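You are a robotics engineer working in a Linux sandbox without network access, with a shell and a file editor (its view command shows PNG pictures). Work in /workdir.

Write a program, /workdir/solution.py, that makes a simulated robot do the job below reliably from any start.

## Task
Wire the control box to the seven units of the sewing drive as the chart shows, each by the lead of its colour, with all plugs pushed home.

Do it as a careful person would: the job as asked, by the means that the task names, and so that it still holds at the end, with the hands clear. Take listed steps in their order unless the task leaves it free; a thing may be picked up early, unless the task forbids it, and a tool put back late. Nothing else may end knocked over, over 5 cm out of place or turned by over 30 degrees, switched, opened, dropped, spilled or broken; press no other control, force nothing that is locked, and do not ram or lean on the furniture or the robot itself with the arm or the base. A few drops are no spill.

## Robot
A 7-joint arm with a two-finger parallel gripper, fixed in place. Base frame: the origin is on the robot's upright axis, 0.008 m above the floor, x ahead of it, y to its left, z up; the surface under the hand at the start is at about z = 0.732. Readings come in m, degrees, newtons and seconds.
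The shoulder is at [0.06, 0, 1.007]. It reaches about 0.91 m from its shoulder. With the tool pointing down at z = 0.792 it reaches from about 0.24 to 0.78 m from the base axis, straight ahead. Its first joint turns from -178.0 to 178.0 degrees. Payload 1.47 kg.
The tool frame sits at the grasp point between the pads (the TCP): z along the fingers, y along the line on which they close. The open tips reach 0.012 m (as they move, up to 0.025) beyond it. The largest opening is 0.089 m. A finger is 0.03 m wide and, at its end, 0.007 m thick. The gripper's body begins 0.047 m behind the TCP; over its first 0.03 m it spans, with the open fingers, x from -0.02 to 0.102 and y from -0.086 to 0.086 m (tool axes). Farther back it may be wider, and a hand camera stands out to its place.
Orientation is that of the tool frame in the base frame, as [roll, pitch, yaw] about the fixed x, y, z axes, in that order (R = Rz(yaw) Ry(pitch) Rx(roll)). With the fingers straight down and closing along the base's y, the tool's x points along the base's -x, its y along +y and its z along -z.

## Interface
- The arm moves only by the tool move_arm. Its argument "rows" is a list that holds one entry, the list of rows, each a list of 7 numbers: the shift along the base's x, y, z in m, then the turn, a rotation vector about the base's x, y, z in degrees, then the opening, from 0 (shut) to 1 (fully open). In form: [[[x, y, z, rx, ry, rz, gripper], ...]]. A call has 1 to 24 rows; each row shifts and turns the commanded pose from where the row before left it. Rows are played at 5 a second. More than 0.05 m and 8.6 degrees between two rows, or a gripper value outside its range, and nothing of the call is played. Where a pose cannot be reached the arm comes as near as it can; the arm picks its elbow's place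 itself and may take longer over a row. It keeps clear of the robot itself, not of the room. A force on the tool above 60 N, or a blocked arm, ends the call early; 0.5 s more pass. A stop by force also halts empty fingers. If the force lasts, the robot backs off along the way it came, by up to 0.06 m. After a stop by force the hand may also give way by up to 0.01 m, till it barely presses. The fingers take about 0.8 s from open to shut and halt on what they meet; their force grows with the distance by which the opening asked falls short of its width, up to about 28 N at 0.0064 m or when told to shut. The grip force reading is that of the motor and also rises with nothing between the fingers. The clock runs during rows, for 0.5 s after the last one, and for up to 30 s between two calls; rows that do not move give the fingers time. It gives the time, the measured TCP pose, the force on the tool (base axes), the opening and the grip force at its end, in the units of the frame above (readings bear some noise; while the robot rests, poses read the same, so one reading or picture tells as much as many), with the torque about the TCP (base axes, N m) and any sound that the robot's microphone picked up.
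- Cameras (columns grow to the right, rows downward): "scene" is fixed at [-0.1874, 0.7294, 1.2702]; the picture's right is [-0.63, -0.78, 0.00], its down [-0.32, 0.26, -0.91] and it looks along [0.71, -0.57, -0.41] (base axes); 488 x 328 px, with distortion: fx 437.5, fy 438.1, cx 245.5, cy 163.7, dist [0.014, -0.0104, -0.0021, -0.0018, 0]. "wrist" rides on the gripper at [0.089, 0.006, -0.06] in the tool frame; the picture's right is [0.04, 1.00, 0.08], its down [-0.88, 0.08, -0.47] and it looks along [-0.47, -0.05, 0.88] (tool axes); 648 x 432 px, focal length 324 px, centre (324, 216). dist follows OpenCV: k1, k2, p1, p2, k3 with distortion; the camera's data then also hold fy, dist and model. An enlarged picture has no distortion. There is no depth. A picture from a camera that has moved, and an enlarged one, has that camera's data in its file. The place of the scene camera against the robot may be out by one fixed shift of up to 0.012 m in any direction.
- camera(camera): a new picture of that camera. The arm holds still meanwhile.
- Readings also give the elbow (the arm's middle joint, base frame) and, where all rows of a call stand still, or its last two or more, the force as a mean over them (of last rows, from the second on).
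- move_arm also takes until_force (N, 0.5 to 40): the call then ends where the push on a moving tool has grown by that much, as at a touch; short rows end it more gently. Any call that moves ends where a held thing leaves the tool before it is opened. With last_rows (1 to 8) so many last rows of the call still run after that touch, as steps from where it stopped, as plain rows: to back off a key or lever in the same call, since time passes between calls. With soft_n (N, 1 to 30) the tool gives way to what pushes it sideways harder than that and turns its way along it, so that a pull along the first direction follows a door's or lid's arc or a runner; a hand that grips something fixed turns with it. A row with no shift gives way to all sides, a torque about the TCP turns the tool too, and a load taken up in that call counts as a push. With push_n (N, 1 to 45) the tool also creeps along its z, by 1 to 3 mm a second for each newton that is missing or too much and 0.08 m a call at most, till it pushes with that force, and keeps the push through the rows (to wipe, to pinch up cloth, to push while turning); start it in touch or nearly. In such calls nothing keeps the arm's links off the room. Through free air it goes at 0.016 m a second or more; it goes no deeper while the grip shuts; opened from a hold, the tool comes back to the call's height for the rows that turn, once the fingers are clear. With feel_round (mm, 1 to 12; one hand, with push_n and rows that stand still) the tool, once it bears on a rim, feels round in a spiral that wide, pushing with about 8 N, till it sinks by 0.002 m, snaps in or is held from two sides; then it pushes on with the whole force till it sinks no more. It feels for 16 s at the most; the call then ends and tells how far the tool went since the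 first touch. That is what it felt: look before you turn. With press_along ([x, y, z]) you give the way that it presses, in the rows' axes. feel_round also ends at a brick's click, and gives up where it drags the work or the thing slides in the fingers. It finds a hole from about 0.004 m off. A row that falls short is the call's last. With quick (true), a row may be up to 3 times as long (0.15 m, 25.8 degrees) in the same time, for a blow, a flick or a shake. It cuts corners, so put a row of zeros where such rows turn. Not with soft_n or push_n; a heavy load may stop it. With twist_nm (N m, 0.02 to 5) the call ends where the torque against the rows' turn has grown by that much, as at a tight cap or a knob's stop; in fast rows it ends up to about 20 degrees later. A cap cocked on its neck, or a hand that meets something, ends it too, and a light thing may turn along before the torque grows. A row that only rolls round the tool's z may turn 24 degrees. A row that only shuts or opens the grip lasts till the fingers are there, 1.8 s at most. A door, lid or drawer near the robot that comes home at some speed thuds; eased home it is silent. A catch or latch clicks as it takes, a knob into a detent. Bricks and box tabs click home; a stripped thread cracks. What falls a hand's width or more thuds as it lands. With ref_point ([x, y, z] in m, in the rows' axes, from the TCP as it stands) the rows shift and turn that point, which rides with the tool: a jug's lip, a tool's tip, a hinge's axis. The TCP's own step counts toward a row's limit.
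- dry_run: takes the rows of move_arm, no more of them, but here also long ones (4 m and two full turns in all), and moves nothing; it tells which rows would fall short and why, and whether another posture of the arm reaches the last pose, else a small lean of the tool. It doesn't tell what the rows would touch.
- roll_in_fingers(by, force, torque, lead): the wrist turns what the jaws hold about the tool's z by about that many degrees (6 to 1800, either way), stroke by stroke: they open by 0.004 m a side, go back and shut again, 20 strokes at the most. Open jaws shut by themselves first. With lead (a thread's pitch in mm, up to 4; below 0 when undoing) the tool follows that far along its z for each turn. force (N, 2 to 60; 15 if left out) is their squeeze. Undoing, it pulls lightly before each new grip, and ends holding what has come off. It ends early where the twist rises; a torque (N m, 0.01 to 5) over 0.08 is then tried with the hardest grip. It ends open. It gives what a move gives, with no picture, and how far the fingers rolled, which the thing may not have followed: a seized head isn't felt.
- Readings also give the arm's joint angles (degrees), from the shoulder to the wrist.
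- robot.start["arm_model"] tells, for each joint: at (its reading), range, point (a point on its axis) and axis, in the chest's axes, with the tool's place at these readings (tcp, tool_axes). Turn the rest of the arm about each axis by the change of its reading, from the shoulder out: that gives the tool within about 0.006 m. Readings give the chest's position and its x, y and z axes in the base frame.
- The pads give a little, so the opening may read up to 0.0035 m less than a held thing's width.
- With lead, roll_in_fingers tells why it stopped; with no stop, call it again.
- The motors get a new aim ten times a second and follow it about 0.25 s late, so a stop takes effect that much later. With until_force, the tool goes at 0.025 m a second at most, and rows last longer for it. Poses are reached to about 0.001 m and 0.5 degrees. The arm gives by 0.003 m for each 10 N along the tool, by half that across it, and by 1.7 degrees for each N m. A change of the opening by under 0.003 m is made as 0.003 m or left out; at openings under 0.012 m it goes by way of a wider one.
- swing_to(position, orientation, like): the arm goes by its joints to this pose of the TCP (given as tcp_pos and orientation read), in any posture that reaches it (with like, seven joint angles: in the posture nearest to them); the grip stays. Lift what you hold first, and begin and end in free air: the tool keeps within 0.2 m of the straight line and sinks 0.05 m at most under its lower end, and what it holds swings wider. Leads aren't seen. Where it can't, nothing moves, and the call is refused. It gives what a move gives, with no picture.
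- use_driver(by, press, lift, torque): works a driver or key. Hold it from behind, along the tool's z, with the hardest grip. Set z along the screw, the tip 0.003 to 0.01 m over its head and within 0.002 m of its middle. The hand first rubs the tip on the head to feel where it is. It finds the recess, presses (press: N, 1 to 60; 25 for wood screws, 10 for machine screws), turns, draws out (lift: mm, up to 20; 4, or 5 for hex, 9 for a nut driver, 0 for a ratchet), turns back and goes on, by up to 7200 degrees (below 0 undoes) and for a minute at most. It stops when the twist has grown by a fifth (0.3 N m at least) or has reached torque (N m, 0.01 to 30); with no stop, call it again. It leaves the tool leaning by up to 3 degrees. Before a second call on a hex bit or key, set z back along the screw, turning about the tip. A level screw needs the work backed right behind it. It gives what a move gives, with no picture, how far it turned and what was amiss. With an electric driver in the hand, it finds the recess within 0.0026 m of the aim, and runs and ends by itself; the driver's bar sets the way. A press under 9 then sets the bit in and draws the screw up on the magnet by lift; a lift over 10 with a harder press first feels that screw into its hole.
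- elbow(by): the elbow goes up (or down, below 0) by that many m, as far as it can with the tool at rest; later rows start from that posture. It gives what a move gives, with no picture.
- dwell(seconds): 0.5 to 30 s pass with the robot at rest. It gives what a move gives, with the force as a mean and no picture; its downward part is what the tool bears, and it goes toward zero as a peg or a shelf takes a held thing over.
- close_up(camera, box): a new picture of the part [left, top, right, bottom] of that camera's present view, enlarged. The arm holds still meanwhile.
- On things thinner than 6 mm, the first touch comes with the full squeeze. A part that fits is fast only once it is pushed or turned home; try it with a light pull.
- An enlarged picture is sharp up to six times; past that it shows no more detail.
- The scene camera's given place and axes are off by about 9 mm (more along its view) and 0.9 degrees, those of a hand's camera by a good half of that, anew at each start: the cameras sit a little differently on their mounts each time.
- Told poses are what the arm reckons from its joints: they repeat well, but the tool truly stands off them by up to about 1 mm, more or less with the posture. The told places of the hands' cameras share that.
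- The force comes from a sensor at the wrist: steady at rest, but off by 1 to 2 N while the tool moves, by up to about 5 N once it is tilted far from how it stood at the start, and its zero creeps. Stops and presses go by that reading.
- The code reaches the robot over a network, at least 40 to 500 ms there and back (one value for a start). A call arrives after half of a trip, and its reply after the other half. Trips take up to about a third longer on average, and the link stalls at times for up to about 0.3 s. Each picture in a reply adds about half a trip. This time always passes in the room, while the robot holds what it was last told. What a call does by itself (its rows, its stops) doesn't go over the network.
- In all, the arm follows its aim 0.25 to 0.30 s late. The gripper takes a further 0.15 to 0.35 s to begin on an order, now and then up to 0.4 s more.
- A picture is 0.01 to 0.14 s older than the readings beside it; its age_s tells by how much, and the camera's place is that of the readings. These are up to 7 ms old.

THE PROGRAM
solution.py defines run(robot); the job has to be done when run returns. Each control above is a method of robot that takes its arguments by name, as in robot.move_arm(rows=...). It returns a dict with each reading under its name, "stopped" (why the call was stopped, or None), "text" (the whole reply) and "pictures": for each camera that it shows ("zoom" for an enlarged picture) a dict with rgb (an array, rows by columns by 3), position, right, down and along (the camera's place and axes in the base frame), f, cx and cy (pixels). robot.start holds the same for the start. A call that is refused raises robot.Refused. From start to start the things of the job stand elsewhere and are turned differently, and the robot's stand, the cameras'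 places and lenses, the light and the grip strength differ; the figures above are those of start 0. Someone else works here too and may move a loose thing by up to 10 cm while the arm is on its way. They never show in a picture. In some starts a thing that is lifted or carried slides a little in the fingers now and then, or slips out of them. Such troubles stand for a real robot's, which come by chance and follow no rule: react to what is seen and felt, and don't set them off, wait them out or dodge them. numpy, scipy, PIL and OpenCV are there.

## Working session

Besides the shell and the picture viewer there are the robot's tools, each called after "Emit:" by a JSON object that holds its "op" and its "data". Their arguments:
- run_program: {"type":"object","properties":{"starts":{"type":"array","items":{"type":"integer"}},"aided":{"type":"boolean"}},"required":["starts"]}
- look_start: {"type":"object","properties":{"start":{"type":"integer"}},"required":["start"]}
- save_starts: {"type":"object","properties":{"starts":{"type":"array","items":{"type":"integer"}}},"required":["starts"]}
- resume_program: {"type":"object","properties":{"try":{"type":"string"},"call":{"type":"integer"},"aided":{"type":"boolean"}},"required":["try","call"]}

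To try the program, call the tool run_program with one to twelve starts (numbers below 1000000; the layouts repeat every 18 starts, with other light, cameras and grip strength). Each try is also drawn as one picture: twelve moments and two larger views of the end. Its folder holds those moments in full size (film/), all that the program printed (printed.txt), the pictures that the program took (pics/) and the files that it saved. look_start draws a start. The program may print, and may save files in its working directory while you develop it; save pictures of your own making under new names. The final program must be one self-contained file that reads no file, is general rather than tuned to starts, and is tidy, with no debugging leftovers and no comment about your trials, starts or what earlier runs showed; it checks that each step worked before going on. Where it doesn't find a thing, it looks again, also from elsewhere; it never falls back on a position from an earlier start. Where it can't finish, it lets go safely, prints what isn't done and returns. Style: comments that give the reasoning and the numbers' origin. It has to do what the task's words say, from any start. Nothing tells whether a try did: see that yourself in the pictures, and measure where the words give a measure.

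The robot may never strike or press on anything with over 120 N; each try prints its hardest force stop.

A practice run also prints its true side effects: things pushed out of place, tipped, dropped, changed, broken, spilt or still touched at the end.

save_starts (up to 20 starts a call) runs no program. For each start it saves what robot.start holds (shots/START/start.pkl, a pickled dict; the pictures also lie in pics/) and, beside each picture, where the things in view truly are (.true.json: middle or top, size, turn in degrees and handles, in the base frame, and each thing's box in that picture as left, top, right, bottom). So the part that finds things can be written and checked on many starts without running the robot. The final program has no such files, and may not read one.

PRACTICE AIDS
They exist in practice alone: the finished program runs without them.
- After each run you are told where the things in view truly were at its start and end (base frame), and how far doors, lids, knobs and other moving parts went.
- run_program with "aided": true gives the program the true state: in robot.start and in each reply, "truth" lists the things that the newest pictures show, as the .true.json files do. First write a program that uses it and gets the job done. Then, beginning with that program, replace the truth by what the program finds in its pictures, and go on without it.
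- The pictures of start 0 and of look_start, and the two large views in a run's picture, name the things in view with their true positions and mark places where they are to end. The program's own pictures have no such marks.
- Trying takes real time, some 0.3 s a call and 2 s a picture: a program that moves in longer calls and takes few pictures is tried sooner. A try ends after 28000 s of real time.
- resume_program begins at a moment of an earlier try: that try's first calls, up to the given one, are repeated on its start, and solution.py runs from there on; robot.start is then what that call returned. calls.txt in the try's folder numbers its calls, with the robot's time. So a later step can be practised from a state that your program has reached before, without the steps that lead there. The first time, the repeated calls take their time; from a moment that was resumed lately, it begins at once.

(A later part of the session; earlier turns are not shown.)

View /workdir/v/m.png

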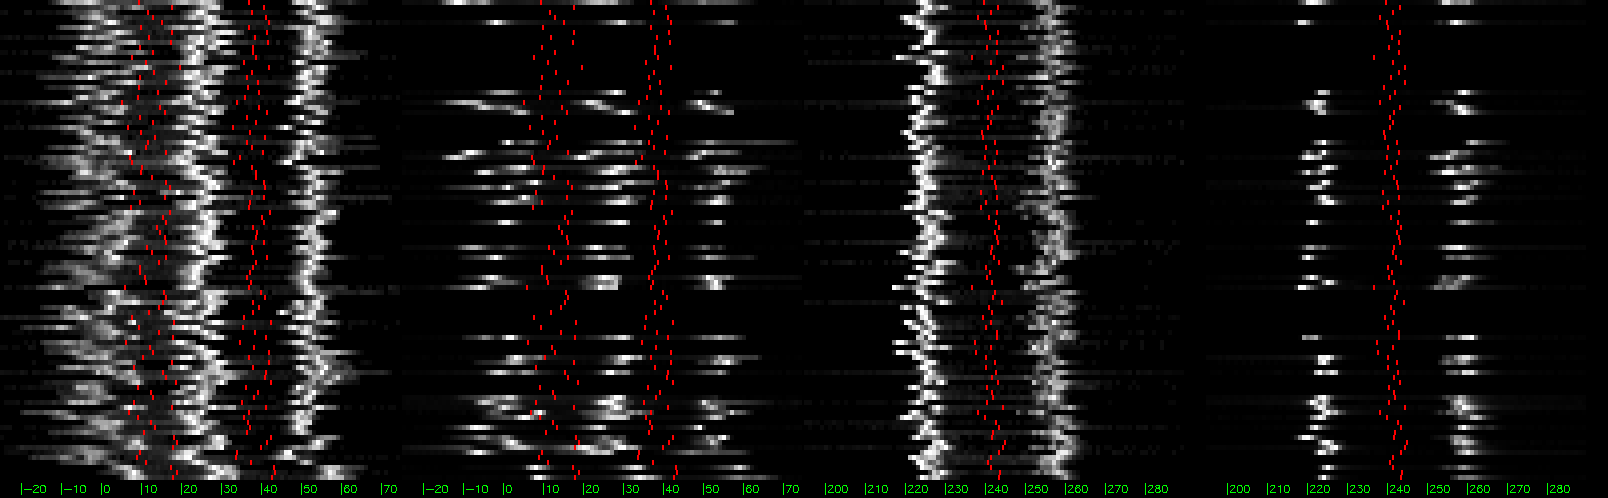

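```bash
cd /workdir && wc -l src/*.py && grep -n "HUES" -r src/ && sed -n 1,140p src/e_leads.py
```

```text
   103 src/a_head.py
   207 src/b_arm.py
   122 src/c_marks.py
   269 src/d_survey.py
   278 src/e_leads.py
    90 src/f_grasp.py
   117 src/f_hold.py
   352 src/g_hand.py
   535 src/h_job.py
    16 src/z_dev.py
  2089 total
src/e_leads.py:40:        self.hues, self.grey = dict(HUES), 0.0
src/e_leads.py:184:        self.maps = {colour: np.zeros(self.grid.shape[:2], np.float32) for colour in (*HUES, "white")}
src/c_marks.py:57:HUES = {"red": 0.0, "orange": 24.0, "yellow": 52.0, "green": 140.0, "blue": 225.0, "purple": 257.0}
src/c_marks.py:73:    if len(bars) != len(HUES):
src/c_marks.py:76:    names = [list(HUES)[k] for k in linear_sum_assignment(wrap(seen[:, None] - list(HUES.values())) ** 2)[1]]


# The plugs as close pictures measure them. The body: length, width and height.
BODIES = {"flat": (0.0255, 0.0142, 0.0115), "jack": (0.028, 0.0114, 0.0114), "barrel": (0.028, 0.0114, 0.0114)}
# The pin: length, width and height, then the width and height of its tip, to which it tapers over the length NOSE.
PINS = {"flat": (0.0126, 0.0114, 0.0072, 0.0103, 0.003),
        "jack": (0.0131, 0.0033, 0.0033, 0.002, 0.002),
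        "barrel": (0.0087, 0.0052, 0.0052, 0.0031, 0.0031)}
NOSE = 0.0021
LEAD = 0.54   # a lead's length from shoulder to shoulder
HALF_TRAIL = 40   # so many steps of 5 mm lead from a plug to near the middle of its cord


class Plug:
    """A plug that lies loose: the middle of its body, and the bearing that its pin points to.

    A twist in the cord can hold a flat plug rolled on to a corner or on to its narrow side.
    """

    def __init__(self, colour, kind, size, roll=0):
        self.colour, self.kind, self.size, self.roll = colour, kind, size, roll
        self.length, self.width, self.height = size * np.abs(turn((1, 0, 0), roll)) @ BODIES[kind]
        self.pin = size * PINS[kind][0]

    def at(self, middle, pointing, score=0.0):
        plug = Plug(self.colour, self.kind, self.size, self.roll)
        plug.middle, plug.pointing, plug.score = middle, pointing, score
        plug.ahead, plug.across = heading(pointing), heading(pointing + 90)
        plug.shoulder = middle + plug.ahead * 0.014 * self.size
        return plug

    def laid_flat(self):
        return Plug(self.colour, self.kind, self.size).at(self.middle, self.pointing, self.score)


class Palette:
    """What the colours look like in this room."""

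    def __init__(self, bench, views):
        self.hues, self.grey = dict(HUES), 0.0
        tints = [self.tint(view, bench)[0] for view in views]
        face = bench.at(np.linspace(-0.1, 0.1, 30)[None], 0, np.array([[0.015], [0.025]]))
        samples = np.concatenate([view.sample(face, np.dstack([t.real, t.imag]))[view.shows(face, 2)]
                                  for view, t in zip(views, tints)])
        self.grey = complex(*np.median(samples, 0))
        vivid = np.concatenate([t[(np.abs(t) > 0.55) & self.tint(view, bench)[2]] for view, t in zip(views, tints)])
        hues = np.degrees(np.angle(vivid))
        for _ in range(4):
            nearest = self.nearest(hues)
            for k, (name, hue) in enumerate(self.hues.items()):
                if np.sum(nearest == k) > 50:
                    self.hues[name] = hue + float(np.median(wrap(hues[nearest == k] - hue)))

    def nearest(self, hues):
        table = np.abs(wrap(np.arange(360.0)[:, None] - list(self.hues.values()))).argmin(1)
        return table[np.round(hues).astype(int) % 360]

    @staticmethod
    def tint(view, bench):
        """Saturation and hue as one complex number, the picture divided by the bench's colour, and where the bench is."""
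        pixels = np.stack(np.meshgrid(*(np.arange(n) + 0.5 for n in view.size)), -1)
        left, out, _ = np.moveaxis(bench.locate(view.on_plane(pixels, bench.origin)), -1, 0)
        rgb = cv2.GaussianBlur(view.rgb.astype(np.float32), (0, 0), 0.7) + 1.0
        top = (out > 0) & (out < bench.depth) & (np.abs(left) < 0.6) & (view.ray(pixels)[..., 2] < 0)
        usual = np.percentile(rgb[top].max(1), 70) if top.any() else 255.0
        top &= rgb.max(2) > 0.4 * usual   # the fingers are black
        scaled = rgb / (np.median(rgb[top], 0) if top.any() else usual)
        hue, saturation, value = np.moveaxis(cv2.cvtColor(scaled.astype(np.float32), cv2.COLOR_RGB2HSV), -1, 0)
        return (saturation * np.clip(value / 0.15 - 1.6, 0, 1) * np.exp(1j * np.radians(hue))).astype(np.complex64), scaled, top


class Scene:
    """A picture of the bench, sorted into one map for each lead's colour."""

    def __init__(self, view, bench, palette):
        self.view, self.bench = view, bench
        self.scale = view.f / np.linalg.norm(view.on_plane(view.size / 2, bench.origin) - view.place)   # pixels a metre
        tint, scaled, self.top = palette.tint(view, bench)
        # Gloss, metal and the grey housings all lie between the bench's colour and grey.
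        paler = np.clip((tint * np.conj(palette.grey)).real / max(abs(palette.grey) ** 2, 1e-6), 0, 1) * palette.grey
        vivid = np.clip((np.abs(tint - paler) - 0.13) / 0.22, 0, 1).astype(np.float32)
        nearest = palette.nearest(np.degrees(np.angle(tint)))
        self.maps = {name: vivid * (nearest == k) for k, name in enumerate(palette.hues)}
        self.vivid = vivid
        fingers = cv2.morphologyEx((scaled.max(2) < 0.36).astype(np.float32), cv2.MORPH_OPEN, disc(0.004 * self.scale))
        self.hidden = cv2.dilate(fingers, disc(2))
        # White stands out best in blue. It is judged against the bench close by, which has glare and shadows.
        light = np.log(scaled[..., 2]).astype(np.float32)
        bare = cv2.erode((self.top & (vivid < 0.2)).astype(np.float32), disc(2))
        small, weight = (cv2.resize(image, None, fx=500 / self.scale, fy=500 / self.scale, interpolation=cv2.INTER_AREA)
                         for image in (light * bare, bare))
        round_about = cv2.GaussianBlur(small, (0, 0), 8) / (cv2.GaussianBlur(weight, (0, 0), 8) + 1e-4)
        ground = cv2.medianBlur(np.clip((small + (1 - weight) * round_about) * 100 + 150, 0, 255).astype(np.uint8), 21)
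        ground = cv2.resize(cv2.GaussianBlur(ground.astype(np.float32), (0, 0), 2), tuple(view.size)) / 100 - 1.5
        self.maps["white"] = np.clip((light - ground) / 0.2, -0.6, 2.0) * (1 - vivid) * (1 - self.hidden)

    def fit(self, plug, turns, alongs, asides, gap=0.0008, overlaid=False):
        """The plug, turned and shifted by those of the given amounts that lay its outline best on the edges of its colour.

        With `overlaid`, other leads within the outline are taken to lie over it.
        """
        colour, kind, middle, length, width, height = plug.colour, plug.kind, plug.middle, plug.length, plug.width, plug.height
        pointings, along, aside = (a.ravel() for a in np.meshgrid(plug.pointing + np.array(turns), alongs, asides, indexing="ij"))
        ahead = heading(pointings)
        across = np.cross(UP, ahead)
        middles = middle + along[:, None] * ahead + aside[:, None] * across
        # Seen aslant, the body covers more of the bench.
        slant = (middle - self.view.place) / (self.view.place - middle)[2]
        half_length = length / 2 + 0.4 * height * np.abs(ahead @ slant)
        square = kind == "flat" and plug.roll % 90 == 0
        half_width = width / 2 + height / 2 * np.abs(across @ slant) if square else width / 2 * np.hypot(1, across @ slant)
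        # Outline points: shares of the half length and width, metres to add to them, the outward normal.
        outline = [(x, y, 0, 0, 0, y) for x in np.linspace(-0.8, 0.8, 6) for y in (-1, 1)]
        outline += [(x, y * 0.75, 0, 0, x, 0) for x in (-1, 1, 1) for y in (-1, 1)]
        sleeve = (0.003, 0.0034), (0.007, 0.0028), (0.012, 0.0023)
        outline += [(-1, 0, -back, y * half, 0, y) for back, half in sleeve for y in (-1, 1)]
        x, y, more_x, more_y, normal_x, normal_y = np.array(outline).T
        x, y = x * half_length[:, None] + more_x, y * half_width[:, None] + more_y
        gap = max(gap, 1.3 / self.scale)
        own = self.maps[colour]
        within = np.maximum(own, self.vivid) if overlaid else own
        inner, outer = (self.view.sample(middles[:, None] + (x + way * gap * normal_x)[..., None] * ahead[:, None]
                                         + (y + way * gap * normal_y)[..., None] * across[:, None], image)
                        for way, image in ((-1, within), (1, own)))
        steps = 1.25 * (inner - outer) / np.sqrt(0.56 + (inner - outer) ** 2)
        # A cord can match one flank, but not both.
        scores = steps.mean(1) - 0.4 * np.abs(steps[:, 0:12:2].mean(1) - steps[:, 1:12:2].mean(1))
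        if colour == "white":
            spines = middles[:, None] + np.linspace(-0.01, 0.01, 5)[:, None] * ahead[:, None]
            scores -= self.view.sample(spines, self.vivid).mean(1)
        best = scores.argmax()
        return plug.at(middles[best], float(pointings[best]), float(scores[best]))

    def cord_at(self, hole):
        """Whether a cord lies where a plug's shoulder would pinch it. A white one is at least half again as light as the face."""
        aside, up = np.meshgrid(*[np.arange(-0.016, 0.0161, 0.001)] * 2)
        patch = hole - self.bench.inward * CORD / 2 + aside[..., None] * self.bench.left + up[..., None] * UP
        light = self.view.sample(patch).min(2)
        cord = (self.view.sample(patch, self.vivid) > 0.5) | (light > 1.35 * np.median(light))
        return np.sum(cord & (np.hypot(aside, up) < 0.0085)) > 5
```

```bash
cd /workdir && cat t84.py && cat t86.py && cat off.py && grep -n "palette\|Palette" -r src/
```

```text
exec(open('off.py').read())
job=offline('063_start147',.7385,-180)
print([(s.colour,s.kind) for s in job.sockets[::2]])
ims=[]
for n in (497,498,519,520,522,523,536,667):
    v=View(picture([f for f in job.fs if num(f)==n][0]),job.arm.fix);sc=Scene(v,job.bench,job.palette)
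    print(n,job.bench.locate(v.on_plane(v.size/2,job.bench.origin)),{k:[round(p.score,2) for p in sc.plugs('red',k)] for k in('barrel','jack','flat')});ims.append(v.rgb)
grid(ims,4,scale=.5)
exec(open('off.py').read())
R={}
for d in sorted(glob.glob('runs/0[345]*_start*')):
    st=sorted(glob.glob(d+'/stock*.pkl'))
    if len(st)<10: continue
    try: views,bench,pal,S=undump(st[0])
    except Exception as e: continue
    if not hasattr(bench,'depth'): continue
    def hist(vs):
        H=np.zeros(360)
        for v in vs:
            t,_,top=Palette.tint(v,bench);m=cv2.erode(((np.abs(t)>.45)&top).astype(np.uint8),disc(1))>0
            H+=np.bincount(np.round(np.degrees(np.angle(t[m]))).astype(int)%360,minlength=360)
        return H
    zs=[f for f in sorted(glob.glob(d+'/pics/*zoom.png'),key=num) if num(f)>50 and 740<json.load(open(f[:-3]+'json'))['f']<820]
    R[d[5:]]=(pal.hues,hist(views),hist([View(picture(f)) for f in zs[::2][:14]]))
pickle.dump(R,open('data/hues.pkl','wb'));print(len(R))
# offline Job from the pictures of a try without dumps
exec(open('dev.py').read())
import os,json,types
num=lambda f:int(os.path.basename(f).split('_')[0])
def picture(f): return {**json.load(open(f[:-3]+'json')),'rgb':np.array(Image.open(f).convert('RGB'))}
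def offline(run,top,side=180):
    st=pickle.load(open(sorted(glob.glob('/workdir/shots/*/start.pkl'))[0],'rb'))
    fs=[f for f in sorted(glob.glob(f'runs/{run}/pics/*.png'),key=num) if 'scene' not in f]
    job=Job(types.SimpleNamespace(start=st));arm=job.arm;arm.first_view=View(picture(fs[0]));it=iter(fs[1:])
    arm.aim_camera=arm.travel=lambda *a,**k:True;arm.look=lambda *a:View(picture(next(it)),arm.fix);job.feel_bench=lambda:top
    arm.side=side;job.prepare();job.fs=fs
    return job
def goto(job,n,filled):
    it=iter([f for f in job.fs if num(f)>=n]);job.arm.look=lambda *a:View(picture(next(it)),job.arm.fix)
    for s in job.sockets: s.filled=s.colour in filled
    job.check_seated=lambda s:None
    job.take_stock(job.overview())
src/e_leads.py:36:class Palette:
src/e_leads.py:75:    def __init__(self, view, bench, palette):
src/e_leads.py:78:        tint, scaled, self.top = palette.tint(view, bench)
src/e_leads.py:80:        paler = np.clip((tint * np.conj(palette.grey)).real / max(abs(palette.grey) ** 2, 1e-6), 0, 1) * palette.grey
src/e_leads.py:82:        nearest = palette.nearest(np.degrees(np.angle(tint)))
src/e_leads.py:83:        self.maps = {name: vivid * (nearest == k) for k, name in enumerate(palette.hues)}
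src/h_job.py:8:        self.bench = self.hand = self.palette = self.layout = self.scenes = None
src/h_job.py:36:        return Scene(self.arm.look(), self.bench, self.palette)
src/h_job.py:69:        self.scenes = [Scene(view, self.bench, self.palette) for view in views]
src/h_job.py:105:            scene = Scene(self.arm.look(middle, zoom), self.bench, self.palette)
src/h_job.py:484:        self.palette = Palette(self.bench, views)
src/h_job.py:496:        dump(f"stock{self.arm.reading['time']:06.0f}", (views, self.bench, self.palette, [(s.name, s.place, s.colour, s.kind, s.filled) for s in self.sockets]))  # DEV
```

```bash
cd /workdir && sed -n 140,278p src/e_leads.py
```

```text
        return np.sum(cord & (np.hypot(aside, up) < 0.0085)) > 5

    def plugs(self, colour, kind):
        """The plugs of a colour that lie on the bench, the plainest first."""
        # Blurred by 3.5 mm, a body keeps nine tenths of its colour and a cord less than half.
        blurred = cv2.GaussianBlur(np.minimum(self.maps[colour], 1.0), (0, 0), 0.0035 * self.scale)
        if colour == "white":   # in glare it is no lighter than the bench, only lighter than its own shadow
            blurred = 1.2 * blurred - cv2.GaussianBlur(blurred, (0, 0), 0.005 * self.scale) + 0.42 - self.vivid
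        peaks = (blurred == cv2.dilate(blurred, np.ones((int(0.008 * self.scale) | 1,) * 2))) & (blurred > 0.5)
        rows, columns = np.nonzero(peaks)
        places = self.view.on_plane(np.stack([columns, rows], 1) + 0.5, self.bench.at(0, 0, 0.006))
        left, out, _ = self.bench.locate(places).T
        usable = np.flatnonzero((out > 0) & (out < self.bench.depth + 0.012) & (np.abs(left) < 0.62))
        found, tried = [], []
        for k in usable[np.argsort(-blurred[rows, columns][usable])]:
            if len(tried) < 40 and all(np.linalg.norm(places[k] - other) > 0.008 for other in tried):
                tried.append(places[k])
                for roll in (0, 20, 90) if kind == "flat" else (0,):
                    plug = Plug(colour, kind, self.bench.size, roll).at(places[k], 0.0)
                    alongs, asides = np.linspace(-0.009, 0.009, 7), np.linspace(-0.002, 0.002, 5)
                    plug = self.fit(plug, np.arange(0, 360, 10), alongs, asides, 0.0016)
                    if plug.score > 0.25:
                        steps = np.linspace(-1, 1, 5)
                        either_way = np.concatenate([6 * steps, 180 + 6 * steps])
                        plug = self.fit(plug, either_way, np.linspace(-0.007, 0.007, 15), 0.001 * steps, 0.001)
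                        found.append(self.fit(plug, 2 * steps, 0.0007 * steps, 0.0004 * steps))
        kept = []
        for plug in sorted(found, key=lambda plug: -plug.score):
            spine = plug.middle + np.linspace(-0.022, 0.018, 12)[None, :, None] * plug.ahead
            whole = self.view.shows(spine, 0.006 * self.scale).all() and self.view.sample(spine, self.hidden).max() < 0.5
            if whole and all(np.linalg.norm(plug.middle - other.middle) > 0.016 for other in kept):
                kept.append(plug)
        return kept


class Layout:
    """Where the leads lie: a map of the bench for each colour, at a millimetre a pixel."""

    HALF = 0.65

    def __init__(self, bench):
        self.bench = bench
        left, out = np.arange(-self.HALF, self.HALF, 0.001), np.arange(0.0, bench.depth + 0.01, 0.001)
        self.grid = bench.at(left[None], out[:, None], 0.003)
        self.maps = {colour: np.zeros(self.grid.shape[:2], np.float32) for colour in (*HUES, "white")}
        self.detail, self.bodies = np.zeros(self.grid.shape[:2]), {}

    def add(self, scene, newer=False):
        view = scene.view
        in_sight = view.shows(self.grid, 3) & (view.sample(self.grid, scene.hidden) < 0.5)
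        detail = in_sight / np.linalg.norm(self.grid - view.place, axis=2)
        better = detail > (0 if newer else self.detail)
        self.detail[better] = detail[better]
        for colour, layer in self.maps.items():
            seen = view.sample(self.grid, scene.maps[colour].astype(np.float32))
            if colour == "white":   # a white cord has darker bench on both sides, a patch of glare has not
                seen = 1.5 * cv2.morphologyEx(cv2.GaussianBlur(seen, (0, 0), 0.8), cv2.MORPH_TOPHAT, disc(8)) - 0.45
                seen -= cv2.dilate(view.sample(self.grid, scene.vivid), disc(2))
            seen[int(self.bench.depth * 1000) - 2:] = 0   # the floor
            layer[better] = np.clip(seen, 0, 1)[better]
            # The thick parts are plugs. Their pins have no colour, so each is lengthened by a pin at both ends.
            self.bodies[colour] = cv2.morphologyEx((layer > 0.5).astype(np.uint8), cv2.MORPH_OPEN, disc(4))
            for contour in cv2.findContours(self.bodies[colour], cv2.RETR_EXTERNAL, cv2.CHAIN_APPROX_SIMPLE)[0]:
                centre, sides, angle = cv2.minAreaRect(contour)
                if max(sides) > 18:
                    corners = cv2.boxPoints((centre, [side + 22 if side == max(sides) else side / 2 for side in sides], angle))
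                    cv2.fillConvexPoly(self.bodies[colour], corners.round().astype(np.int32), 1)

    def cells(self, points):
        left, out, _ = np.moveaxis(self.bench.locate(points), -1, 0)
        return (np.clip(np.round(out * 1000), 0, self.grid.shape[0] - 1).astype(int),
                np.clip(np.round((left + self.HALF) * 1000), 0, self.grid.shape[1] - 1).astype(int))

    def taken(self, but=None):
        """Where anything lies, but for the lead of one colour."""
        return (sum(layer for colour, layer in self.maps.items() if colour != but) > 0.5).astype(np.uint8)

    def room(self, but=None):
        """The distance from each place to the nearest lead."""
        bare = 1 - cv2.morphologyEx(self.taken(but), cv2.MORPH_OPEN, np.ones((2, 2)))
        return cv2.distanceTransform(bare, cv2.DIST_L2, 3) * 0.001

    def points_on(self, colour):
        """Places 2 mm apart that a lead covers. Mere specks of its colour are left out."""
        seen = cv2.morphologyEx((self.maps[colour] > 0.5).astype(np.uint8), cv2.MORPH_OPEN, np.ones((2, 2)))
        _, pieces = cv2.connectedComponents(seen)
        return self.grid[::2, ::2][((seen > 0) & (np.bincount(pieces.ravel())[pieces] > 60))[::2, ::2]]

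    def depth_in_loop(self, socket):
        """How far each place lies inside the loop that a lead makes between this socket and its mate. Below zero is outside."""
        ends, points = np.array([socket.place, socket.mate.place]), self.points_on(socket.colour)
        rows, columns = self.cells(np.vstack([ends, points[np.linalg.norm(points[:, None] - ends, axis=2).sum(1) < LEAD + 0.04]]))
        inside = cv2.fillConvexPoly(np.zeros(self.detail.shape, np.uint8), cv2.convexHull(np.int32([columns, rows]).T), 1)
        return (cv2.distanceTransform(inside, cv2.DIST_L2, 3) - cv2.distanceTransform(1 - inside, cv2.DIST_L2, 3)) * 0.001

    def lies_under(self, colour, other, cords):
        """Whether one lead is hidden by another where the two meet. `cords` holds points along each."""
        mine, others = np.nonzero(np.linalg.norm(cords[colour][:, None] - cords[other], axis=2) < 0.004)
        cells = self.cells((cords[colour][mine] + cords[other][others]) / 2)
        return np.sum(self.maps[other][cells] - self.maps[colour][cells]) > 2   # a square crossing makes about 5

    def far_end(self, colour, start):
        """Where a lead is last seen, going along it from near `start`, and its bearing there. None if it is not seen."""
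        points = self.points_on(colour)
        if len(points) < 40:
            return None
        # Jumps of up to 7 cm bridge other leads that lie along it, but cost more than keeping to the cord.
        gaps = np.linalg.norm(points[:, None] - points, axis=2)
        ways = dijkstra(gaps ** 1.2 * (gaps < 0.07), indices=np.linalg.norm(points - start, axis=1).argmin())
        end = points[np.where(np.isfinite(ways), ways, 0).argmax()]
        return end, bearing(end - points[np.linalg.norm(points - end, axis=1) < 0.03].mean(0))

    def follow(self, plug, starts=(180,)):
        """Points 5 mm apart along a plug's cord, each with its bearing toward the plug and whether it is seen.

        Many paths grow side by side. They gain on the cord, lose on the bare bench and in bends, and pass free under other leads.
        """
        own, other = (cv2.GaussianBlur(layer.astype(np.float32), (0, 0), 1.2)
                      for layer in (self.maps[plug.colour], self.taken(plug.colour)))
        gain = np.maximum(1.5 * own, 0.5 * np.maximum(other, self.detail == 0)) - 0.5
        gain[0] = -0.1   # this row stands for all that is behind the faces
        paths = (plug.middle - plug.ahead * (plug.length / 2 + 0.008)) * np.ones((len(starts), 1, 1))
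        ways, totals, turns = plug.pointing + np.array(starts), np.zeros(len(starts)), np.arange(-32, 33, 8)
        best_total, best = 0.0, paths[0]
        for _ in range(80):
            parents = np.repeat(np.arange(len(ways)), len(turns))
            ways = (ways[:, None] + turns).ravel()
            ends = paths[parents, -1] + 0.005 * heading(ways)
            totals = (totals[:, None] - 0.6 * (turns / 32) ** 2).ravel() + gain[self.cells(ends)]
            order = np.argsort(-totals)
            _, distinct = np.unique(np.round(np.column_stack([ends[:, :2] / 0.003, ways / 16]))[order], axis=0, return_index=True)
            kept = order[np.sort(distinct)[:200]]
            paths, ways, totals = np.concatenate([paths[parents[kept]], ends[kept, None]], 1), ways[kept], totals[kept]
            if totals[0] > best_total:
                best_total, best = totals[0], paths[0]
        if len(best) < 8 and len(starts) == 1:   # the cord may be folded back beside the plug
            return self.follow(plug, (80, -80))
        return [(best[k], bearing(best[max(k - 2, 0)] - best[k + 2]), own[self.cells(best[k])] > 0.4)
                for k in range(1, len(best) - 2)]
```

```bash
cd /workdir && sed -n 1,290p src/h_job.py
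```

```text
class Job:
    def __init__(self, robot):
        self.arm = Arm(robot)
        self.sockets, self.loose = [], {}
        self.mistaken, self.failed = [], []   # things that were no plugs after all, and grasps that came to nothing
        self.bench = self.hand = self.palette = self.layout = self.scenes = None

    # Looking

    def overview(self):
        """Pictures from straight above that cover the bench, taken from the end that the hand is nearer to."""
        above = np.array([*self.arm.aim[:2], max(self.arm.aim[2], self.bench.origin[2] + 0.16)])
        self.arm.travel(self.arm.within_reach(above, hand_axes(self.arm.side), 0.02), lean=UPRIGHT)
        self.arm.opening = FULL_OPENING   # out of the camera's way
        way = 1 if self.bench.locate(self.arm.aim)[0] > 0 else -1
        views = []
        for left in (0.33, 0.0, -0.33):
            self.arm.aim_camera(self.bench.at(way * left, 0.16, 0), 0.37, 0, 2)
            views.append(self.arm.look())
        return views

    def plugs_in(self, scene, socket):
        """The plugs of a socket's lead in a picture, but for any that is in a socket."""
        plugs = scene.plugs(socket.colour, socket.kind)
        for other in self.sockets:
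            if (other.filled or other.half_in) and other.colour == socket.colour:
                body = other.place - self.bench.inward * 0.016
                seen_at = scene.view.on_plane(scene.view.pixel(body), self.bench.at(0, 0, 0.006))
                plugs = [plug for plug in plugs if np.linalg.norm(plug.middle - seen_at) > 0.025]
        return plugs

    def look_at(self, socket):
        self.arm.aim_camera(socket.place - self.bench.inward * 0.06, 0.3, 0, 10)
        return Scene(self.arm.look(), self.bench, self.palette)

    def check_seated(self, socket):
        """Whether a plug is in the socket, and how far: a tug on a cord may have pulled it out again."""
        middle = socket.place - self.bench.inward * 0.014 * self.bench.size
        home = Plug(socket.colour, socket.kind, self.bench.size).at(middle, self.bench.facing)
        scenes, socket.half_in = [scene for scene in self.scenes if scene.view.shows(socket.place, 5)], None
        if not (scenes or not self.open_sockets() or socket.misses and not socket.filled):
            return
        for last_look in (not scenes, True):
            if last_look:
                scenes.append(self.look_at(socket))
            # It is placed with a regard for cords that lie over it, but scored by its own colour alone.
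            alongs, asides = np.arange(-0.012, 0.0031, 0.0005), np.linspace(-0.002, 0.002, 9)
            fits = [scene.fit(home, (-2, 0, 2), alongs, asides, overlaid=True) for scene in scenes]
            fits = [scene.fit(plug, [0], [0], [0]) for scene, plug in zip(scenes, fits)]
            log("seated" if socket.filled else "seatedno", socket.name, socket.colour, [(round(f.score, 2), round(float((f.middle - home.middle) @ home.ahead) * 1e3, 1)) for f in fits])  # DEV
            # A plug scores over 0.6 and an empty socket under 0.25. These pictures place a plug to within 2 mm.
            gap = min(((home.middle - plug.middle) @ home.ahead for plug in fits if plug.score > 0.42), default=np.inf)
            # The white cord across its front makes it seem to stand out, so it is trusted further after each new push.
            if socket.filled and gap < 0.0035 * (1 + socket.doubts):
                return
            if last_look or not socket.filled:
                break
        if socket.filled: log("UNSEATED", socket.name)  # DEV
        socket.filled, socket.doubts = False, socket.doubts + socket.filled
        if gap < np.inf and max(plug.score for plug in fits) > 0.55 and socket.waits < 3 and not socket.empty:
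            socket.half_in = home.at(home.middle - home.ahead * gap, home.pointing)

    def is_mistaken(self, plug):
        return any(p.colour == plug.colour and np.linalg.norm(p.middle - plug.middle) < 0.012 for p in self.mistaken)

    def take_stock(self, views):
        self.scenes = [Scene(view, self.bench, self.palette) for view in views]
        self.layout, self.loose = Layout(self.bench), {}
        for scene in self.scenes:
            self.layout.add(scene)
        for socket in self.sockets:
            self.check_seated(socket)
        self.bench.plugged = [self.bench.locate(s.place)[0] for s in self.sockets if s.filled]
        for colour, socket in {s.colour: s for s in self.open_sockets()}.items():
            kept, wanted = [], len(self.open_sockets(colour))
            for plug in sorted((p for scene in self.scenes for p in self.plugs_in(scene, socket)), key=lambda p: -p.score):
                distinct = all(np.linalg.norm(plug.middle - p.middle) > 0.02 for p in kept)
                if plug.score > 0.55 and distinct and not self.is_mistaken(plug):
                    kept.append(plug)
            if len(kept) < wanted:
                # A plug that is in a gap, under other leads or over the edge is where its cord ends.
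                end = self.layout.far_end(colour, kept[0].middle if kept else socket.mate.place)
                if end:
                    kept.append(Plug(colour, socket.kind, self.bench.size).at(*end))
            self.loose[colour] = kept[:wanted]
        log("stock", {c: [(*self.bench.locate(p.middle)[:2].round(3).tolist(), round(wrap(p.pointing - self.bench.facing)), round(p.score, 2)) for p in ps] for c, ps in self.loose.items()})  # DEV

    def look_closely(self, colour_socket, middle, side):
        """The plug near a place, from a hand's width above it. None if there is none."""
        # The camera stands 0.089 from the hand's axis. It should look down steeply, and not from behind the faces.
        left, out, _ = self.bench.locate(middle - heading(side) * 0.035)
        target = self.bench.at(left, max(out, 0.05, 0.082 * heading(side) @ self.bench.inward), 0)
        twist = np.clip(wrap(side - bearing(target)), -165, 165)
        side = bearing(target) + twist
        for tilt in range(0, 41, 10):   # leaning outward lengthens the reach
            lean = heading(-90 - twist) * tilt
            axes = hand_axes(side, lean)
            place = target + axes[:, 2] * 0.135 / axes[2, 2]
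            if self.arm.spare_reach(place, axes) > 0.005:
                break
        self.arm.travel(self.arm.within_reach(place, axes), side, lean, 0.02)
        for zoom in (2.4, 1.3):
            scene = Scene(self.arm.look(middle, zoom), self.bench, self.palette)
            self.layout.add(scene, newer=True)
            plugs = [plug for plug in self.plugs_in(scene, colour_socket) if plug.score > 0.45]
            log("close", colour_socket.colour, [(self.bench.locate(p.middle).round(4).tolist(), round(wrap(p.pointing - self.bench.facing)), round(p.score, 2), p.roll) for p in plugs])  # DEV
            if plugs:
                return max(plugs, key=lambda plug: plug.score - 3 * np.linalg.norm(plug.middle - middle))
        return None

    def feel_bench(self):
        """The bench's height, by a touch on a bare patch."""
        left, out, _ = np.moveaxis(self.bench.locate(self.layout.grid), -1, 0)
        merit = np.minimum(self.layout.room(), 0.035) - 0.02 * np.abs(left) - 0.05 * np.abs(out - 0.14)
        merit -= np.abs(out - 0.18) > 0.1   # well away from the faces and from the edge
        spot = self.layout.grid[np.unravel_index(merit.argmax(), merit.shape)]
        self.arm.travel(spot + UP * 0.06, self.bench.facing, UPRIGHT, 0.018)
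        self.arm.move(spot + UP * 0.036)
        if self.arm.move(spot + UP * 0.005, until_force=3):
            raise Trouble("the bench is not where the pictures put it")
        self.arm.ease()
        top = self.arm.place[2] - TIP - 0.0006
        log("bench felt", top - self.bench.origin[2])  # DEV
        self.arm.shift(UP * 0.06)
        return top

    # Choosing

    def open_sockets(self, colour=None):
        return [s for s in self.sockets if not s.filled and colour in (None, s.colour)]

    def wired_ports(self):
        """The ports whose leads are in at both ends."""
        return [s for s in self.sockets[::2] if s.filled and s.mate.filled]

    def pinned(self, socket, cords):
        """Whether this socket's lead lies under a loose one that belongs far away.

        Lifted first, it would link with that one, and two linked loops span only about 0.4 from middle to middle.
        """
        far = {s.colour for s in self.open_sockets()
               if np.linalg.norm(s.place + s.mate.place - socket.place - socket.mate.place) / 2 > 0.405 * self.bench.size}
        return any(self.layout.lies_under(socket.colour, colour, cords) for colour in far)

    def snares(self, socket):
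        """How deep each place lies in the loops of plugged leads that can stretch neither to this socket nor to its mate.

        A plug that is lifted out of such a loop threads it, and is then held back by it.
        """
        ends = np.array([socket.place, socket.mate.place])
        far = [s for s in self.wired_ports()
               if sum(np.linalg.norm(ends - end.place, axis=1) for end in (s, s.mate)).min() > SLACK * self.bench.size]
        return np.max([np.full(self.layout.detail.shape, -1.0)] + [self.layout.depth_in_loop(s) for s in far], 0)

    def snared(self, plug, socket):
        """Whether the plug's half of the cord runs into such a loop, or lies against it."""
        cord = [plug.middle - plug.ahead * 0.02] + [point for point, _, _ in self.layout.follow(plug)[:HALF_TRAIL]]
        return self.snares(socket)[self.layout.cells(np.array(cord))].max() > -0.007

    def end_cost(self, plug, socket, other):
        """What speaks against beginning a lead with this plug, rather than with the other."""
        sleeve = socket.place - self.bench.inward * 0.045
        push = np.linalg.norm(other.middle - plug.middle) - np.linalg.norm(other.middle - socket.place)
        cost = 0.05 * max(push, -0.3 * push) + 0.05 * self.snared(plug, socket)
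        if self.bench.locate(other.middle)[1] > self.bench.depth - 0.005:
            return cost - 0.3   # a lead that hangs over the edge is made fast before it can slide off
        # If the cord stays straight, it may shove the other plug off the bench.
        shoved = sleeve + unit(other.middle - sleeve) * (LEAD - 0.07)
        return cost + 0.5 * np.clip(self.bench.locate(shoved)[1] - self.bench.depth, 0, 0.15)

    def choose(self):
        """The next plug and its socket.

        Leads near the faces go first, before cords hang over them. A lead's left end goes to its left
        socket, and of the two ends the one goes first that shoves the other less: the cords are stiff.
        """
        options = []
        cords = {colour: np.reshape([point for plug in plugs for point, _, _ in self.layout.follow(plug)], (-1, 3))
                 for colour, plugs in self.loose.items()}
        for colour, plugs in self.loose.items():
            sockets = sorted(self.open_sockets(colour), key=lambda s: s.place @ self.bench.left)
            plugs = sorted(plugs, key=lambda p: (p.middle + 0.03 * p.ahead) @ self.bench.left)
            if len(plugs) == 1 and len(sockets) == 2:
                sockets = [sockets[int(plugs[0].ahead @ self.bench.left > 0)]]
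            rank = min((self.bench.locate(p.middle)[1] for p in plugs), default=0) + 0.25 * self.pinned(sockets[0], cords)
            for plug, socket in zip(plugs, sockets):
                cost = rank + 0.1 * self.bench.locate(plug.middle)[1] - 0.1 * socket.mate.filled
                cost += 0.1 * socket.waits + 0.01 * socket.misses
                cost += sum(self.end_cost(plug, socket, other) for other in plugs if other is not plug)
                if len(sockets) == 2:
                    # A socket that is only reached by way of its mate goes first of all, while there is room beside that.
                    cost += bool(pitch_for(self.arm, self.bench, socket)) - bool(pitch_for(self.arm, self.bench, socket.mate))
                if socket.misses < 12:
                    options.append((cost, plug, socket))
        return min(options, key=lambda option: option[0])[1:] if options else (None, None)

    # Making room

    def past_edge(self, colour, places, pointings):
        """How much too near the bench's edge a lead is laid at these places, pointing these ways.

        Its stiff cord runs on straight for about 0.08 and sweeps other leads before it. A wholly loose one would fall.
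        """
        others_loose = any(s.colour != colour and not s.mate.filled for s in self.open_sockets())
        out = self.bench.locate(places)[:, 1] + np.maximum(0.04, 0.08 * heading(pointings) @ self.bench.inward)
        return np.maximum(0, out + 0.04 * others_loose - self.bench.depth)

    def spot_merit(self, plug, socket, middles, pointings):
        """How good these places are for a plug to be picked up from."""
        spine = middles[:, None] + np.linspace(-0.028, 0.028, 7)[:, None] * heading(pointings)[:, None]
        _, out, _ = np.moveaxis(self.bench.locate(spine), -1, 0)
        merit = np.minimum(self.layout.room(plug.colour)[self.layout.cells(spine)].min(1), 0.03)
        if socket.turns:
            # Upright loops in its cord have rolled it, and they go when the lead is stretched. Rolling it by hand needs room.
            ends = [socket.mate.place] if socket.mate.filled else [other.middle for other in self.loose[plug.colour]]
            end = max(ends, key=lambda place: np.linalg.norm(place - plug.middle), default=plug.middle)
            merit += 0.3 * np.minimum(np.linalg.norm(middles - end, axis=1), SLACK + 0.1) + 0.15 * np.minimum(out.min(1), 0.22)
        merit -= np.maximum(0, 0.085 - out.min(1)) + 2 * np.maximum(0, out.max(1) - self.bench.depth + 0.04)
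        merit -= self.past_edge(plug.colour, middles, pointings)
        merit -= 0.5 * np.maximum(0, self.snares(socket)[self.layout.cells(spine)].max(1) + 0.02)
        merit -= np.maximum(0, np.linalg.norm((middles - self.arm.shoulder)[:, :2], axis=1) - 0.67)
        merit -= 0.002 * np.maximum(0, np.abs(wrap(pointings - bearing(middles))) - 150)
        return merit

    def within_slack(self, socket, places, length):
        mate = socket.mate
        return np.linalg.norm(places - mate.place, axis=1) < length if mate.filled else np.ones(len(places), bool)

    def failures_at(self, point, radius):
        return sum(np.linalg.norm((grasp.point - point)[:2]) < radius for grasp in self.failed)

    def relocate(self, grasp, height, *move):
        """Grip a lead and lay it elsewhere (see Hand.set_down). Returns whether it got there."""
        if not self.hand.take(grasp, 0.6 * grasp.width, height) or self.arm.width < grasp.closing + 0.0013:
            self.hand.let_go(grasp.opening, -grasp.way_in)
        elif self.hand.set_down(grasp, *move):
            return True
        self.failed.append(grasp)
        return False

    def move_by_body(self, plug, socket):
        """Lay the plug where the fingers have room. Returns where to look for it, or None if it cannot be had by its body."""
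        options = []
        for along in (0, 0.008, 0.014, 0.02, -0.008, -0.016) if plug.score else ():
            grasps = (body_grasp(self.bench, plug, plug.middle + along * plug.ahead, plug.pointing + back, pitch, roll)
                      for pitch, roll in attitudes((0, 15, 30), 24) for back in (0, 180))
            grasp = next((g for g in grasps if g.possible(self.arm)), None)
            if grasp and (along >= 0 or grasp.pitch == 0):
                clutter = grasp.clutter(self.layout, plug.colour)
                cost = clutter + 2500 * abs(along) + 3 * abs(grasp.roll) + 250 * self.failures_at(grasp.point, 0.005)
                options.append((cost, clutter, grasp))
        cost, clutter, grasp = min(options, key=lambda option: option[0], default=(np.inf, 0, None))
        if cost > 500 + 400 * socket.misses:
            return None
        # The cord should trail straight behind the plug, or it would push the plug about once that is let go.
        trailing = np.unwrap([plug.pointing] + [way for _, way, _ in self.layout.follow(plug)[:16]], period=360).mean()
        steps = np.arange(-0.14, 0.141, 0.01)
        ahead, aside, turn_by = (a.ravel() for a in np.meshgrid(steps, steps, np.arange(-160.0, 161.0, 20.0)))
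        shifts = ahead[:, None] * heading(trailing) + aside[:, None] * heading(trailing + 90)
        askew = np.abs(plug.pointing + turn_by - trailing - np.degrees(np.arctan2(aside, ahead + 0.15)))
        merit = self.spot_merit(plug, socket, plug.middle + shifts, plug.pointing + turn_by)
        merit -= 0.06 * np.hypot(ahead, aside) + 0.1 * np.maximum(0, -ahead)
        merit -= 1e-4 * askew + 1e-3 * np.maximum(0, askew - 70) + (np.hypot(ahead, aside) < 0.015)
        merit -= ~self.within_slack(socket, plug.middle + shifts, SLACK + 0.03)
        twist = wrap(grasp.side - bearing(grasp.place)) + turn_by + bearing(grasp.place) - bearing(grasp.place + shifts)
        merit -= np.abs(twist) > 165
        best = merit.argmax()
        log("by body", cost, clutter, float((grasp.point - plug.middle) @ plug.ahead), self.bench.locate(plug.middle + shifts[best]), turn_by[best], merit[best])  # DEV
        over_cords = clutter > 12 and abs(grasp.roll) <= 4 and not grasp.pitch
        if self.relocate(grasp, CORD * over_cords, plug.middle, shifts[best], turn_by[best]):
            return plug.middle + shifts[best], plug.pointing + turn_by[best]
        return plug.middle, plug.pointing

    def best_pull(self, plug, socket, trail, index):
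        """For a grip at this point of the cord: the merit of the best pull, its shift and turn, and where it leaves the plug."""
        ways, lengths = (a.ravel() for a in np.meshgrid(np.arange(0, 360, 15), np.arange(0.04, 0.23, 0.02)))
        shifts = heading(ways) * lengths[:, None]
        # Each piece of the cord follows the one before it.
        chain = np.array([point for point, _, _ in trail[index::-4]] + [plug.middle])
        links = np.linalg.norm(np.diff(chain, axis=0), axis=1)
        chains, drawn = np.repeat(chain[None], len(shifts), 0), np.zeros(len(shifts))
        for _ in range(30):
            chains[:, 0] += shifts / 30
            for k, link in enumerate(links):
                gap = chains[:, k + 1] - chains[:, k]
                chains[:, k + 1] = chains[:, k] + gap * link / np.linalg.norm(gap, axis=1, keepdims=True)
            drawn += np.linalg.norm(gap, axis=1) - link
        pointings, trailing = bearing(chains[:, -1] - chains[:, -2]), bearing(chains[:, 1] - chains[:, 0])
```

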